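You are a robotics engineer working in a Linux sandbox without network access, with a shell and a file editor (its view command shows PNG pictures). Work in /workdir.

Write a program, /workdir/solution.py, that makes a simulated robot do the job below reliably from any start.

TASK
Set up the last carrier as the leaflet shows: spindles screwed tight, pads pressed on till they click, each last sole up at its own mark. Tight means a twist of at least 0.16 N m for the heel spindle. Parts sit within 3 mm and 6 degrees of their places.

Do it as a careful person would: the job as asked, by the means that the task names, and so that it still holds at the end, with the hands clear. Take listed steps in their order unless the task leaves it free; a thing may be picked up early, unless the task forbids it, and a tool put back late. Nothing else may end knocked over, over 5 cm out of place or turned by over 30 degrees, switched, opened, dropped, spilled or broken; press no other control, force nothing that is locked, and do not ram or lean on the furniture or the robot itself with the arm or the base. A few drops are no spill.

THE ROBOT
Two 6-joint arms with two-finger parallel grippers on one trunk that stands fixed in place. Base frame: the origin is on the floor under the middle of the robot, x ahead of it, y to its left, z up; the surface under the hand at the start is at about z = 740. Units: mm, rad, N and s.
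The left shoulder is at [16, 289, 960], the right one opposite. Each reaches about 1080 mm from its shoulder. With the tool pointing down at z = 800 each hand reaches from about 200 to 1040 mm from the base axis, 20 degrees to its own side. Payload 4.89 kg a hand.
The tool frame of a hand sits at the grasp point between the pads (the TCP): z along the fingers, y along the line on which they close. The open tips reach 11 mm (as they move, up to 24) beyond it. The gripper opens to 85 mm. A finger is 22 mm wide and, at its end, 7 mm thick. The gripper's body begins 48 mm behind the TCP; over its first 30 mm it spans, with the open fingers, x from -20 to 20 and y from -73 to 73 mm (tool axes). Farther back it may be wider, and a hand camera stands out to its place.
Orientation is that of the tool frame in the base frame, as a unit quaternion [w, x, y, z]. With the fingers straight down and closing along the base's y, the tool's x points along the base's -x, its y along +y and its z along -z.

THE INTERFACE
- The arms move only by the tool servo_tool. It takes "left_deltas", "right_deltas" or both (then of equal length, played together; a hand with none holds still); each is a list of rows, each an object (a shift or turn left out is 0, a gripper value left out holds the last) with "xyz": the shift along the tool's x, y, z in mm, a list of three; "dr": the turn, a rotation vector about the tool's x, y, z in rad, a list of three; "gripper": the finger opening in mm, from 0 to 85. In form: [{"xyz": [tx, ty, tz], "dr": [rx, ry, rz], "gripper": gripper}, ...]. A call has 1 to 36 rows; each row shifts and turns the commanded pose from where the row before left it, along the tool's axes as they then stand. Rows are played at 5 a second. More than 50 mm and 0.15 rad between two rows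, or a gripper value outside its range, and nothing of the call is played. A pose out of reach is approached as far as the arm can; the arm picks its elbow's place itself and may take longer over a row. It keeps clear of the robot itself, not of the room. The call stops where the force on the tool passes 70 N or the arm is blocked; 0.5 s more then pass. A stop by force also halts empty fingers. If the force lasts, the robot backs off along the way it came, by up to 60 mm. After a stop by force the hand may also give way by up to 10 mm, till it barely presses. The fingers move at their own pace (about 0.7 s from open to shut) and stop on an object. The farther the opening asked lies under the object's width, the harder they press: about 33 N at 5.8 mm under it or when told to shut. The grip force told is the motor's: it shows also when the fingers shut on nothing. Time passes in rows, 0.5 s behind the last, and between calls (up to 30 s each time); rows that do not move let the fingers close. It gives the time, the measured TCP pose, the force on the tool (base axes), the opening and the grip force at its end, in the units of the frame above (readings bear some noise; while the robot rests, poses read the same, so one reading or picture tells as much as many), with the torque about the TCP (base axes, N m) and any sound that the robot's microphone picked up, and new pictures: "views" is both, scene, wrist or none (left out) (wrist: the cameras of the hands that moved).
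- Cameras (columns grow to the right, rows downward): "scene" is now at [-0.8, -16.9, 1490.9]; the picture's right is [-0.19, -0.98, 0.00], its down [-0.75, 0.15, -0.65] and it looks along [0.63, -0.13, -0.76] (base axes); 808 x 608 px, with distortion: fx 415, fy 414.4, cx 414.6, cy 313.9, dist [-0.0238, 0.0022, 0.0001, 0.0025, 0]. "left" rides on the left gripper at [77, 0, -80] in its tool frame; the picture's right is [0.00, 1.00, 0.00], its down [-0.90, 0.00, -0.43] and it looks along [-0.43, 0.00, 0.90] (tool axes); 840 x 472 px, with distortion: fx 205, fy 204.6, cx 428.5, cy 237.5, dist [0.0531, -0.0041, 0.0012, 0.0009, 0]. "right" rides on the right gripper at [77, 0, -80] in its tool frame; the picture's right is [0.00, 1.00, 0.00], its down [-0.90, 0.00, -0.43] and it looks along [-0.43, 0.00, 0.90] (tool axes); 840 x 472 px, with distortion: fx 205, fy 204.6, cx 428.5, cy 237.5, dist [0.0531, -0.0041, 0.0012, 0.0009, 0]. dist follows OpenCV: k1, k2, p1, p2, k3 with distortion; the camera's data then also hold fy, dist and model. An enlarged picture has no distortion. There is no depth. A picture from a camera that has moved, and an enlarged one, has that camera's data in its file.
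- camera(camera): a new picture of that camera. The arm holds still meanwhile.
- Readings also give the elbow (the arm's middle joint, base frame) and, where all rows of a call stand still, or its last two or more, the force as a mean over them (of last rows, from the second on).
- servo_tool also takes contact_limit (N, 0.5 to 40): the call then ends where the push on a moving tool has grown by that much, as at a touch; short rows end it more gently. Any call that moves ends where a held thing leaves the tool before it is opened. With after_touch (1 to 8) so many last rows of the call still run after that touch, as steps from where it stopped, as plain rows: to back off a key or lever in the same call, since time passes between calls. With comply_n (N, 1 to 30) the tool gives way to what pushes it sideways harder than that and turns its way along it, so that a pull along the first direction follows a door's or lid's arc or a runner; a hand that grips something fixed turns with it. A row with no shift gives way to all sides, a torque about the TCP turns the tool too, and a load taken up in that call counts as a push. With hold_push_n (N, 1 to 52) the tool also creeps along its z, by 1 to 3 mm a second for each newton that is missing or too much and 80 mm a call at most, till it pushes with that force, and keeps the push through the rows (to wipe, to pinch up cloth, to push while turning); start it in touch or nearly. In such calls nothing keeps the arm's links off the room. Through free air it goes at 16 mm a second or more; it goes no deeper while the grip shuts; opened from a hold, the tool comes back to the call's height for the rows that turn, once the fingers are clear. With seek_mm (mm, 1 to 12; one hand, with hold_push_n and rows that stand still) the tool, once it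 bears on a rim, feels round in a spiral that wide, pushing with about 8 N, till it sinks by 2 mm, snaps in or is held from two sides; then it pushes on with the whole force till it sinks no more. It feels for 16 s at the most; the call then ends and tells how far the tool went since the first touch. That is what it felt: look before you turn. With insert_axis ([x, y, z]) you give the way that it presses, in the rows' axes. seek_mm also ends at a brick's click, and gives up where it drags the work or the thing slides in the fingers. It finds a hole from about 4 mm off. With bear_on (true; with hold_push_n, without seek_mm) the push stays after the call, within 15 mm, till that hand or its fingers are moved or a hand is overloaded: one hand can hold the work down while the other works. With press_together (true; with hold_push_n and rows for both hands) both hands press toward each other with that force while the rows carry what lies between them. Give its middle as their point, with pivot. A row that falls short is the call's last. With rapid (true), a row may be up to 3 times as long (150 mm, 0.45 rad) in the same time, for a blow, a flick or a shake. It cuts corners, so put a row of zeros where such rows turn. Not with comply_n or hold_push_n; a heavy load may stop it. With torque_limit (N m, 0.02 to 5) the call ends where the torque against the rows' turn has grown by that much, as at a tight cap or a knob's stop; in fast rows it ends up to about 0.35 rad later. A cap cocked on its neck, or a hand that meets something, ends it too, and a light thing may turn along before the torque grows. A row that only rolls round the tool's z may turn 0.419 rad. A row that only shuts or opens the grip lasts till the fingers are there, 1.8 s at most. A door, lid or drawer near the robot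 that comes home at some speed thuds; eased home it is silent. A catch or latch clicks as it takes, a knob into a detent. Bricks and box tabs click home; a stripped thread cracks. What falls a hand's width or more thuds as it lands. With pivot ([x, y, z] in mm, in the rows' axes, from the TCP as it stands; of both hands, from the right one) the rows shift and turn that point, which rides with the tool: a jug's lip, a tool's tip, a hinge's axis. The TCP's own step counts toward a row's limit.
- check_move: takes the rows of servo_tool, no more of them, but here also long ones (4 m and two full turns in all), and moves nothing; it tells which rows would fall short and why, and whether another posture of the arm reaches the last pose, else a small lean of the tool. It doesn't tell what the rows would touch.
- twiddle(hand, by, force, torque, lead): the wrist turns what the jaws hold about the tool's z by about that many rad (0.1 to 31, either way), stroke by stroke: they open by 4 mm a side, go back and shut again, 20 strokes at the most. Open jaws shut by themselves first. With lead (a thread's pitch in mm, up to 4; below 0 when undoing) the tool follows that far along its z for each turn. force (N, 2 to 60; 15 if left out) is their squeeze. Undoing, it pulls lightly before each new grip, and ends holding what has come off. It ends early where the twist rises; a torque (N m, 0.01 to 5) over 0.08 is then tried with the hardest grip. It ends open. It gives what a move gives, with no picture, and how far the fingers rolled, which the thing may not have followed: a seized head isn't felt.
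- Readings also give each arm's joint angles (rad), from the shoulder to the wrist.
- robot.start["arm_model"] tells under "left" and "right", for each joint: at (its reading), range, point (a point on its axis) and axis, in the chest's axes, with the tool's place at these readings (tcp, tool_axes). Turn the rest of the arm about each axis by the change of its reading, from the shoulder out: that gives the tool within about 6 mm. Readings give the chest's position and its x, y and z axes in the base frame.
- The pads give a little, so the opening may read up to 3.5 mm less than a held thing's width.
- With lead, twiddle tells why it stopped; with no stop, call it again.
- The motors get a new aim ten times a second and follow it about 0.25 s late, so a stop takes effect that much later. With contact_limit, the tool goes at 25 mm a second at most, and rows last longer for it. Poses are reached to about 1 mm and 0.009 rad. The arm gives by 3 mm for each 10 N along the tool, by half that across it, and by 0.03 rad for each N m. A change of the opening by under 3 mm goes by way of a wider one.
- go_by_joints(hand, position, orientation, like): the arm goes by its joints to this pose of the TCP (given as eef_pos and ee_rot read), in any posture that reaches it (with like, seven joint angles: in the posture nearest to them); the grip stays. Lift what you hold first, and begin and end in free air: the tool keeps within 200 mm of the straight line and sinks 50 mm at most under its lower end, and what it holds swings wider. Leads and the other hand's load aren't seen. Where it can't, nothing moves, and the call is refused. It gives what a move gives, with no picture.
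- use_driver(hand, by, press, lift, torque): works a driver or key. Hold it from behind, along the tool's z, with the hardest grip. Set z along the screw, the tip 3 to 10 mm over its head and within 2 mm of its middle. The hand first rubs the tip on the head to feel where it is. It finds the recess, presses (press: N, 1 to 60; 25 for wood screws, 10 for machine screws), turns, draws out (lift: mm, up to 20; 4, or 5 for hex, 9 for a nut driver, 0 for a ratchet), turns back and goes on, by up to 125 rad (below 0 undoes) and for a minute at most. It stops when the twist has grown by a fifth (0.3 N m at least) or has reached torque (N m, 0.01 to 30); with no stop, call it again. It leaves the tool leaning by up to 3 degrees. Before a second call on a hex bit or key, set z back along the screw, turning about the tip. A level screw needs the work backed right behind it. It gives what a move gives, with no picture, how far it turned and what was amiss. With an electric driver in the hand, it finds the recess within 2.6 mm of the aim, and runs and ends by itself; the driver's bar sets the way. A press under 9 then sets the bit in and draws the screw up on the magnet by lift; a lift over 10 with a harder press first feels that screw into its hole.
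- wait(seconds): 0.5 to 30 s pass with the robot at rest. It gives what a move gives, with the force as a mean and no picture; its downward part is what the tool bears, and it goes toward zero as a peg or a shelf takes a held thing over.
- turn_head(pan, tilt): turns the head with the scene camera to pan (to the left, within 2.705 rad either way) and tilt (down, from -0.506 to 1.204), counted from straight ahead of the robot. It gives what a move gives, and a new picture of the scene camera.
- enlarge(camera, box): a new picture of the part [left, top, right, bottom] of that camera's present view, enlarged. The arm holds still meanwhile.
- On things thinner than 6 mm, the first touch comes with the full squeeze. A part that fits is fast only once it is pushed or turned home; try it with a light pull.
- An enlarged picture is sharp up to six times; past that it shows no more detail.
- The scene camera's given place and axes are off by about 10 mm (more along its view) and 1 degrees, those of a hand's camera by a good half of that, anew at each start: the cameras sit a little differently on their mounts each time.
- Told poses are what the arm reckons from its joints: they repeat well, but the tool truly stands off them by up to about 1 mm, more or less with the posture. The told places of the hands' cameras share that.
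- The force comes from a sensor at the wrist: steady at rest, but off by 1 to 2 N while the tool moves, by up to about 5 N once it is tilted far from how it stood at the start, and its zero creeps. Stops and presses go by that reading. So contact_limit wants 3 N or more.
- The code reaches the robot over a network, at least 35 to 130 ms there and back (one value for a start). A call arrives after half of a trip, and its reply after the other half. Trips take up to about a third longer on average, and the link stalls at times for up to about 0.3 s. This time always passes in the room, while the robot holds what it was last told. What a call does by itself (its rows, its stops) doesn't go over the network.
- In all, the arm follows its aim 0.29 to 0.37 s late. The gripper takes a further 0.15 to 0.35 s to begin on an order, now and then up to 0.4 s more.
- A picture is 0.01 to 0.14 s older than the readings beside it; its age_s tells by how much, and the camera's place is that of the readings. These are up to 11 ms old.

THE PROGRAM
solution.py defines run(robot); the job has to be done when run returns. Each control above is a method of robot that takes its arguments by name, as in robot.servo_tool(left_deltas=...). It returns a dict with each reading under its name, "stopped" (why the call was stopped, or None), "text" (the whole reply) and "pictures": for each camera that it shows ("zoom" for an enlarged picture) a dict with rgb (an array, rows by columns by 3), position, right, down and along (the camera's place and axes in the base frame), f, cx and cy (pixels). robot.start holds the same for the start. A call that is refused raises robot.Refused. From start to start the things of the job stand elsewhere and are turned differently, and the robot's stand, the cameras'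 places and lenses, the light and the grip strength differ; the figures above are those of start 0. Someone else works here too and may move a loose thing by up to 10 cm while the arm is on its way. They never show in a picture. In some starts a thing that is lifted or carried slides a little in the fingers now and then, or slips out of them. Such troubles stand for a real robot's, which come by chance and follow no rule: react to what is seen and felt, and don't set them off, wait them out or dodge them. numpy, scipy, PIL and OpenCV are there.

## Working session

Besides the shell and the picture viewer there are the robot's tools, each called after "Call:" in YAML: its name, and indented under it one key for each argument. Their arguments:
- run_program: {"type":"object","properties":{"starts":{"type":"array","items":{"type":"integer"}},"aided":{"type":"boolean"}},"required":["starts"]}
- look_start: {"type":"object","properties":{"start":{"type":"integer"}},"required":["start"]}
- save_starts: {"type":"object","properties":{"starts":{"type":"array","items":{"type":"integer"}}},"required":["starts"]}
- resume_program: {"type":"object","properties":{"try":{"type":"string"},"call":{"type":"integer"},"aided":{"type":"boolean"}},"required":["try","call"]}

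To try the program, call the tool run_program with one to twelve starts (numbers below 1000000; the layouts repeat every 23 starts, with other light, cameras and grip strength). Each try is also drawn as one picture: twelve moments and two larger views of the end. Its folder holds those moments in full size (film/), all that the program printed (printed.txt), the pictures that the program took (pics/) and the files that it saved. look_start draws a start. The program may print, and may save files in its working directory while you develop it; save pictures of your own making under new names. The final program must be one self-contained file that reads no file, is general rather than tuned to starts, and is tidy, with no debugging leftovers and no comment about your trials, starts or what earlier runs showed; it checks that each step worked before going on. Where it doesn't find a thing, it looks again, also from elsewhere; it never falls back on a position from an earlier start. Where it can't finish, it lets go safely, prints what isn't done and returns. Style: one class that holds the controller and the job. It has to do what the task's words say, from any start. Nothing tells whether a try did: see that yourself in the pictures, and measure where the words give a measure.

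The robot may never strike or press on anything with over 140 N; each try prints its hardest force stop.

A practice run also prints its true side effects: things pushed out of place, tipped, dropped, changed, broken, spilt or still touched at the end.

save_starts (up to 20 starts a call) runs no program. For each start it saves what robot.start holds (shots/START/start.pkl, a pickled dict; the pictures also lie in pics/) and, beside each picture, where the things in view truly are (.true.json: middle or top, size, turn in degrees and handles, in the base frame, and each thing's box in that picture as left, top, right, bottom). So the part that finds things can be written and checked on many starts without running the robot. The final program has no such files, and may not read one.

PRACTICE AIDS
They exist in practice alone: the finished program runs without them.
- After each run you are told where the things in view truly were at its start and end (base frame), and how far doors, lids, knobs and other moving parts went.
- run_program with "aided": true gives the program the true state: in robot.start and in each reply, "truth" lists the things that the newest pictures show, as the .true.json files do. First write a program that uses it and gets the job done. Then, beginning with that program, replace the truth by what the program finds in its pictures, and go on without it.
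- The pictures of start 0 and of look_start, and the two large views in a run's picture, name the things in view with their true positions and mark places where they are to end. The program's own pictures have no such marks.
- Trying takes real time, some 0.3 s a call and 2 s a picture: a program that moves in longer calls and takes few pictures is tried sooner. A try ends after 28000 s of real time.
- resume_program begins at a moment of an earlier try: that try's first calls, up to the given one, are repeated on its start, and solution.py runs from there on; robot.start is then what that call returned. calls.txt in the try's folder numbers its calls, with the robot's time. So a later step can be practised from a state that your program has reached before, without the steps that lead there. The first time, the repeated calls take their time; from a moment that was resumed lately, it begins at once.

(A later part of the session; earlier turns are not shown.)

View /tmp/a.png

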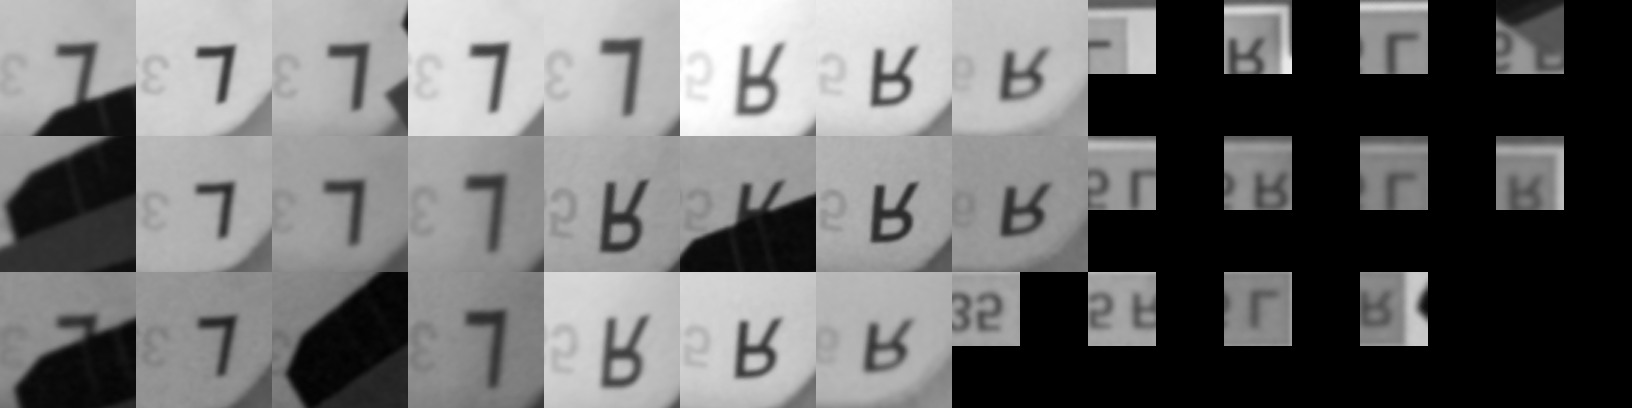

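```bash
cd /workdir; cat dev/e5.py; grep -h "stopped" runs/009_start*/printed.txt | cut -c1-300 | sort | uniq | head -8; sed -n 1,200p runs/009_start8/printed.txt | cut -c1-200 | tail -42
```

```text
def exp_parts(d):
    P0, yaw = d.plate(); fwd = yaw + np.pi / 2
    park(d, 'left'); h = 'right'; P = calibrate(d, h, P0); lean = 0.6
    G = tool(apply(P, [440, -182.5, 818]), fwd, 0.0); G = tool(apply(P, [260, -182.5, 818]), fwd + 0.3, lean)
    d.go(h, shifted(G, 110 * UP), grip=36); d.zoom(h, G[:3, 3], 200, 'post_hover'); d.go(h, shifted(G, 30 * UP), step=30); d.go(h, G, step=12)
    d.show(h, d.still(h, 1, grip=5), 'close')
    d.show(h, d.go(h, shifted(G, 20 * UP), shifted(G, 90 * UP), step=20), 'lift'); d.zoom(h, d.T(h)[:3, 3], 160, 'post_held')
    H = tool(apply(P, [52, 78.5, 810]), fwd + 1.2, lean)
    d.go(h, shifted(H, 100 * UP), shifted(H, 50 * UP)); d.look(h, 'post_over'); d.go(h, shifted(H, 15 * UP), step=15); print('H', H[:3, 3])
    down(d, h, H, 4, 10); d.zoom('scene', H[:3, 3], 200)
    d.show(h, d.go(h, shifted(d.T(h), -4 * UP), step=2), 'push')
    d.still(h, 1, grip=40); d.go(h, shifted(H, 90 * UP)); d.zoom(h, H[:3, 3], 200, 'post_set')
    pad = min(d.things('toe pad'), key=lambda t: t['centre'][1]); c = apply(P @ inv(P0), pad['centre'])
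    G = tool([c[0], c[1], c[2] - 8 + 26], fwd + np.pi / 2)
    d.go(h, shifted(G, 130 * UP), grip=42); d.zoom(h, c, 200, 'pad_hover'); d.go(h, shifted(G, 30 * UP), step=30); d.go(h, G, step=12)
    d.show(h, d.still(h, 1, grip=15), 'close')
    d.show(h, d.go(h, shifted(G, 130 * UP), step=30), 'lift'); d.zoom(h, d.T(h)[:3, 3], 160, 'pad_held')
    d.zoom('scene', d.T(h)[:3, 3], 200)
    H = tool(apply(P, [52, 78.5, 824 + 26]), fwd + np.pi / 2)
    d.go(h, shifted(H, 60 * UP)); d.zoom(h, H[:3, 3] - 20 * UP, 160, 'pad_over'); d.go(h, shifted(H, 12 * UP), step=15); print('H', H[:3, 3])
    down(d, h, H, 4, 5)
    for i in range(7): d.show(h, d.go(h, shifted(d.T(h), -2 * UP), step=2), 'push')
    d.show(h, d.go(h, shifted(d.T(h), 30 * UP), step=6), 'pull'); d.zoom('scene', H[:3, 3], 200)
def exp_last(d):
    P0, yaw = d.plate(); fwd = yaw + np.pi / 2
    park(d, 'right'); PL = calibrate(d, 'left', P0); park(d, 'left'); h = 'right'; P = calibrate(d, h, P0)
    G = tool(apply(P, [300, 25, 795]), fwd + 0.1)
    d.go(h, shifted(G, 130 * UP), grip=80); d.show(h, d.go(h, shifted(G, 60 * UP), step=30), 'tare'); down(d, h, G, 0)
    d.show(h, d.still(h, 1, grip=20), 'close'); d.zoom('scene', G[:3, 3], 400)
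    d.show(h, d.go(h, shifted(G, 20 * UP), shifted(G, 60 * UP), step=10), 'lift'); d.show(h, d.still(h, 4), 'held'); d.zoom('scene', G[:3, 3], 400); d.look(h, 'last_held')
    d.go(h, shifted(G, 200 * UP), step=30); c = np.array([520, -60, 1080.])
    d.go('left', d.aim(c, 330, -1.2, 1.2))
    n = 0
    for y, lean, roll in ((0, 0, 0), (-0.8, 0, 0), (-1.57, 0, 0), (-2.3, 0, 0), (-1.57, 0, 0), (0, 0, 0), (0.8, 0, 0), (1.57, 0, 0), (2.3, 0, 0), (2.8, 0, 0), (1.57, 0, 0), (0, 0, 0), (0, 0, 1.2), (0.8, 0, 1.2), (1.57, 0, 1.2), (2.4, 0, 1.2), (0.8, 0, 1.2), (-0.8, 0, 1.2), (-1.57, 0, 1.2)):
        T = tool(c, y, lean); T[:3, :3] = rot([roll, 0, 0]) @ T[:3, :3]
        d.show(h, d.go(h, T), 'pose'); d.zoom('left', c, 560, 'model'); n += 1
        if n % 3 == 1: d.zoom(h, d.T(h)[:3, 3], 400, 'inhand')
def exp_drag(d):
    P0, yaw = d.plate(); fwd = yaw + np.pi / 2; h = 'left'; P = calibrate(d, h, P0)
    tip = apply(P, [-308, -62, 812]); G = tool([0, 0, 0], fwd + 0.45, 0.8); G = shifted(G, tip - apply(G, [-11, 0, 24])); print(ik(h, G), ik(h, shifted(G, 60 * UP)))
    d.go(h, shifted(G, 70 * UP), grip=22); d.go(h, shifted(G, 20 * UP), step=20); print('G', G[:3, 3]); down(d, h, G, 20, 4); d.zoom('scene', tip, 400)
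    d.show(h, d.go(h, shifted(d.T(h), -4 * UP), step=2), 'press')
    for i in range(4): d.show(h, d.go(h, shifted(d.T(h), P[:3, :3] @ [3, -11, 0]), step=6), 'drag')
    d.zoom('scene', tip, 400); d.go(h, shifted(d.T(h), 60 * UP)); d.zoom('scene', tip, 400)
    park(d, h)
    G = tool(apply(P, [0, -182.5, 800]), fwd + np.pi / 2); G = tool(apply(P, [0, -182.5, 803]), fwd - np.pi / 2)
    d.go(h, shifted(G, 100 * UP), grip=24); d.zoom(h, G[:3, 3], 200, 'tag_hover'); d.go(h, shifted(G, 30 * UP), step=30); d.go(h, G, step=12)
    d.show(h, d.still(h, 1, grip=0), 'close'); d.show(h, d.go(h, shifted(G, 60 * UP), step=15), 'lift'); d.zoom(h, d.T(h)[:3, 3], 160, 'tag_held')
    H = tool(apply(P, [0, -99.5, 803 + 12]), fwd - np.pi / 2)
    d.go(h, shifted(H, 48 * UP)); d.zoom(h, H[:3, 3] - 30 * UP, 160, 'tag_over'); d.go(h, shifted(H, 20 * UP), step=15); print('H', H[:3, 3]); down(d, h, H, 6, 8)
    d.still(h, 1, grip=24); d.go(h, shifted(H, 80 * UP)); d.zoom('scene', H[:3, 3], 200)
def exp_screw(d):
    P0, yaw = d.plate(); fwd = yaw + np.pi / 2; park(d, 'right'); h = 'left'; P = calibrate(d, h, P0)
    servo = lambda rows, **kw: d.take(d.robot.servo_tool(left_deltas=rows, **kw))
    G = tool(apply(P, [-260, -182.5, 799]), fwd + np.pi / 2)
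    d.go(h, shifted(G, 110 * UP), grip=42); d.zoom(h, G[:3, 3], 200, 'spindle_hover'); d.go(h, shifted(G, 30 * UP), step=30); d.go(h, G, step=12)
    d.still(h, 1, grip=15); H = tool(apply(P, [-52, -52.5, 801]), fwd + np.pi / 2)
    d.go(h, shifted(G, 90 * UP), shifted(H, 90 * UP), shifted(H, 40 * UP)); d.zoom(h, H[:3, 3], 160, 'spindle_over'); d.go(h, shifted(H, 4 * UP), step=15); print('H', H[:3, 3]); down(d, h, H, 6, 5)
    d.show(h, servo([Z] + [{'dr': [0, 0, 0.4]}] * 10 + [Z], hold_push_n=4), 'first')
    lead = 1.5 * 0.41 / 2 / np.pi
    for k in range(9):
        servo([{'gripper': 36}] + [{'dr': [0, 0, -0.41], 'xyz': [0, 0, -0.1 if k == 0 else 0]}] * 14 + [{'gripper': 24.5}])
        r = d.show(h, servo([{'dr': [0, 0, 0.41], 'xyz': [0, 0, lead]}] * 14, torque_limit=0.1), 'turn')
        if r['stopped']: break
    d.show(h, servo([Z] * 3), 'rest')
    d.show(h, servo([{'gripper': 36}] + [{'dr': [0, 0, -0.3]}] * 4 + [{'gripper': 15}, Z, Z]), 'regrip')
    for k in range(14): r = d.show(h, servo([{'dr': [0, 0, 0.015 if k < 7 else 0.06]}, Z]), 'more')
def run(robot):
    import time; t = time.time()
    d = Dev(robot); x = robot.start['left_eef_pos'][0]
    {588: exp_parts, 579: exp_last, 514: exp_drag, 535: exp_screw}[int(x)](d)
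    print('wall', time.time() - t)
-- down t 17.4 p [981.8, 199.9, 827.3] F [-1.5, 2.2, 4.3] M [-0.13, 0.16, -0.15] w 21.7 0.0 q6 -0.213 stopped in row 8 (left hand): the force on the tool changed by as much as was asked; the commanded pose now lies on the row's line, as far along as th
-- down t 28.2 p [690.4, 5.9, 800.2] F [0.2, 0.5, -1.5] M [-0.09, -0.01, 0.0] w 28.1 22.2 q6 1.187 stopped in row 4 (left hand): the force on the tool changed by as much as was asked; the commanded pose now lies on the row's line, as far along as th
-- down t 30.4 p [710.4, -161.0, 812.3] F [-0.9, 2.1, -0.7] M [0.17, -0.29, -0.05] w 19.4 32.4 q6 -0.236 stopped in row 7 (right hand): the force on the tool changed by as much as was asked; the commanded pose now lies on the row's line, as far along as t
-- down t 48.9 p [761.2, 1.3, 830.1] F [0.1, 0.6, 1.5] M [-0.12, -0.07, 0.01] w 4.2 38.8 q6 -1.983 stopped in row 5 (left hand): the force on the tool changed by as much as was asked; the commanded pose now lies on the row's line, as far along as th
-- down t 50.6 p [709.6, -161.3, 859.9] F [-0.1, 0.0, 1.2] M [0.0, 0.01, -0.01] w 29.9 33.2 q6 -0.6 stopped in row 3 (right hand): the force on the tool changed by as much as was asked; the commanded pose now lies on the row's line, as far along as t
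-- turn t 83.8 p [690.3, 5.5, 791.6] F [0.8, -1.5, 1.1] M [-0.13, -0.06, -0.11] w 27.5 8.5 q6 -1.963 stopped in row 14 (left hand): the torque grew by the amount asked; the commanded pose is now the measured one
go left err [  0.2    0.13 -20.29] [-5.23  2.16 -0.49] F [0.1, 0.6, 1.5] stopped in row 5 (left hand): the force on the tool changed by as much as was asked; the commanded pose now lies on the row's line, as far along as the tool got
go left err [-0.13  0.63 -4.81] [ 0.32  4.46 -0.49] F [0.2, 0.5, -1.5] stopped in row 4 (left hand): the force on the tool changed by as much as was asked; the commanded pose now lies on the row's line, as far along as the tool got
cal left 23 [-4.53 -5.06 -4.25] [-5.63  3.05 -4.42] [-0.41  1.17  0.39] 0.21747153758527035 0.09948027949410687
H [690.75   5.36 801.39]
go left err [-0.13  0.63 -4.81] [ 0.32  4.46 -0.49] F [0.2, 0.5, -1.5] stopped in row 4 (left hand): the force on the tool changed by as much as was asked; the commanded pose now lies on the row's lin
-- down t 28.2 p [690.4, 5.9, 800.2] F [0.2, 0.5, -1.5] M [-0.09, -0.01, 0.0] w 28.1 22.2 q6 1.187 stopped in row 4 (left hand): the force on the tool changed by as much as was asked; the commanded po
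-- first t 31.6 p [690.2, 5.7, 799.4] F [-0.2, 0.2, 3.8] M [0.21, -0.03, 0.0] w 28.1 21.2 q6 -2.81
-- turn t 40.5 p [690.2, 5.6, 798.4] F [0.9, 0.0, 0.8] M [0.01, 0.11, 0.02] w 27.5 8.7 q6 -2.81
-- turn t 49.0 p [690.5, 5.5, 797.0] F [0.2, -0.7, 0.5] M [0.14, 0.01, -0.01] w 28.1 7.1 q6 -2.81
-- turn t 58.2 p [690.5, 5.8, 795.5] F [1.0, -0.3, 0.2] M [0.16, 0.09, -0.02] w 28.1 8.5 q6 -2.81
-- turn t 66.5 p [690.4, 5.6, 794.0] F [-0.6, 0.1, 0.4] M [-0.01, -0.05, 0.03] w 27.5 8.8 q6 -2.812
-- turn t 75.4 p [690.3, 5.6, 792.4] F [1.0, 0.1, 0.7] M [0.03, 0.08, 0.0] w 28.1 8.1 q6 -2.81
-- turn t 83.8 p [690.3, 5.5, 791.6] F [0.8, -1.5, 1.1] M [-0.13, -0.06, -0.11] w 27.5 8.5 q6 -1.963 stopped in row 14 (left hand): the torque grew by the amount asked; the commanded pose is now the m
-- rest t 85.0 p [690.3, 5.5, 791.6] F [-0.09, 0.63, 0.64] M [-0.03, -0.02, -0.13] w 27.5 8.4 q6 -1.96
-- regrip t 88.5 p [690.4, 5.5, 791.7] F [-0.3, -0.03, 0.66] M [0.02, -0.11, 0.06] w 27.5 21.8 q6 -0.75
-- more t 89.5 p [690.4, 5.5, 791.7] F [-0.3, -0.1, 0.4] M [0.0, -0.05, 0.2] w 27.5 21.5 q6 -0.763
-- more t 90.5 p [690.4, 5.5, 791.7] F [0.6, 0.1, -0.3] M [-0.02, 0.09, 0.17] w 27.5 21.8 q6 -0.777
-- more t 91.6 p [690.4, 5.6, 791.7] F [0.1, 0.1, 0.2] M [-0.04, 0.02, 0.21] w 27.5 22.5 q6 -0.792
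-- more t 92.6 p [690.4, 5.6, 791.7] F [0.0, -0.2, 1.0] M [0.01, 0.0, 0.25] w 27.5 21.6 q6 -0.81
-- more t 93.7 p [690.4, 5.6, 791.7] F [0.0, -0.3, 0.5] M [0.02, -0.01, 0.25] w 27.5 22.3 q6 -0.82
-- more t 94.7 p [690.4, 5.6, 791.7] F [0.2, -0.3, 0.2] M [0.02, 0.04, 0.29] w 27.5 21.8 q6 -0.841
-- more t 95.8 p [690.4, 5.6, 791.7] F [-0.1, -0.4, 0.1] M [0.05, 0.0, 0.29] w 27.5 21.5 q6 -0.85
-- more t 96.8 p [690.4, 5.6, 791.7] F [0.6, 0.3, 0.8] M [-0.04, 0.08, 0.27] w 27.5 22.2 q6 -0.908
-- more t 97.8 p [690.4, 5.6, 791.7] F [-0.4, -0.4, 0.4] M [0.03, -0.05, 0.3] w 27.5 22.6 q6 -0.972
-- more t 98.9 p [690.4, 5.6, 791.7] F [0.7, 0.2, 1.1] M [-0.04, 0.11, 0.41] w 27.5 21.8 q6 -1.026
-- more t 99.9 p [690.4, 5.7, 791.7] F [-0.5, -0.1, 0.5] M [0.03, -0.04, 0.33] w 28.1 21.7 q6 -1.091
-- more t 101.0 p [690.4, 5.7, 791.7] F [0.5, 0.6, 0.6] M [-0.07, 0.09, 0.29] w 28.1 22.0 q6 -1.15
-- more t 102.0 p [690.4, 5.7, 791.6] F [0.2, 0.2, -0.3] M [-0.04, 0.04, 0.26] w 28.1 21.8 q6 -1.213
-- more t 103.1 p [690.4, 5.8, 791.7] F [0.5, 0.1, 0.5] M [0.0, 0.08, 0.19] w 27.5 21.3 q6 -1.276
wall 145.83302664756775
```

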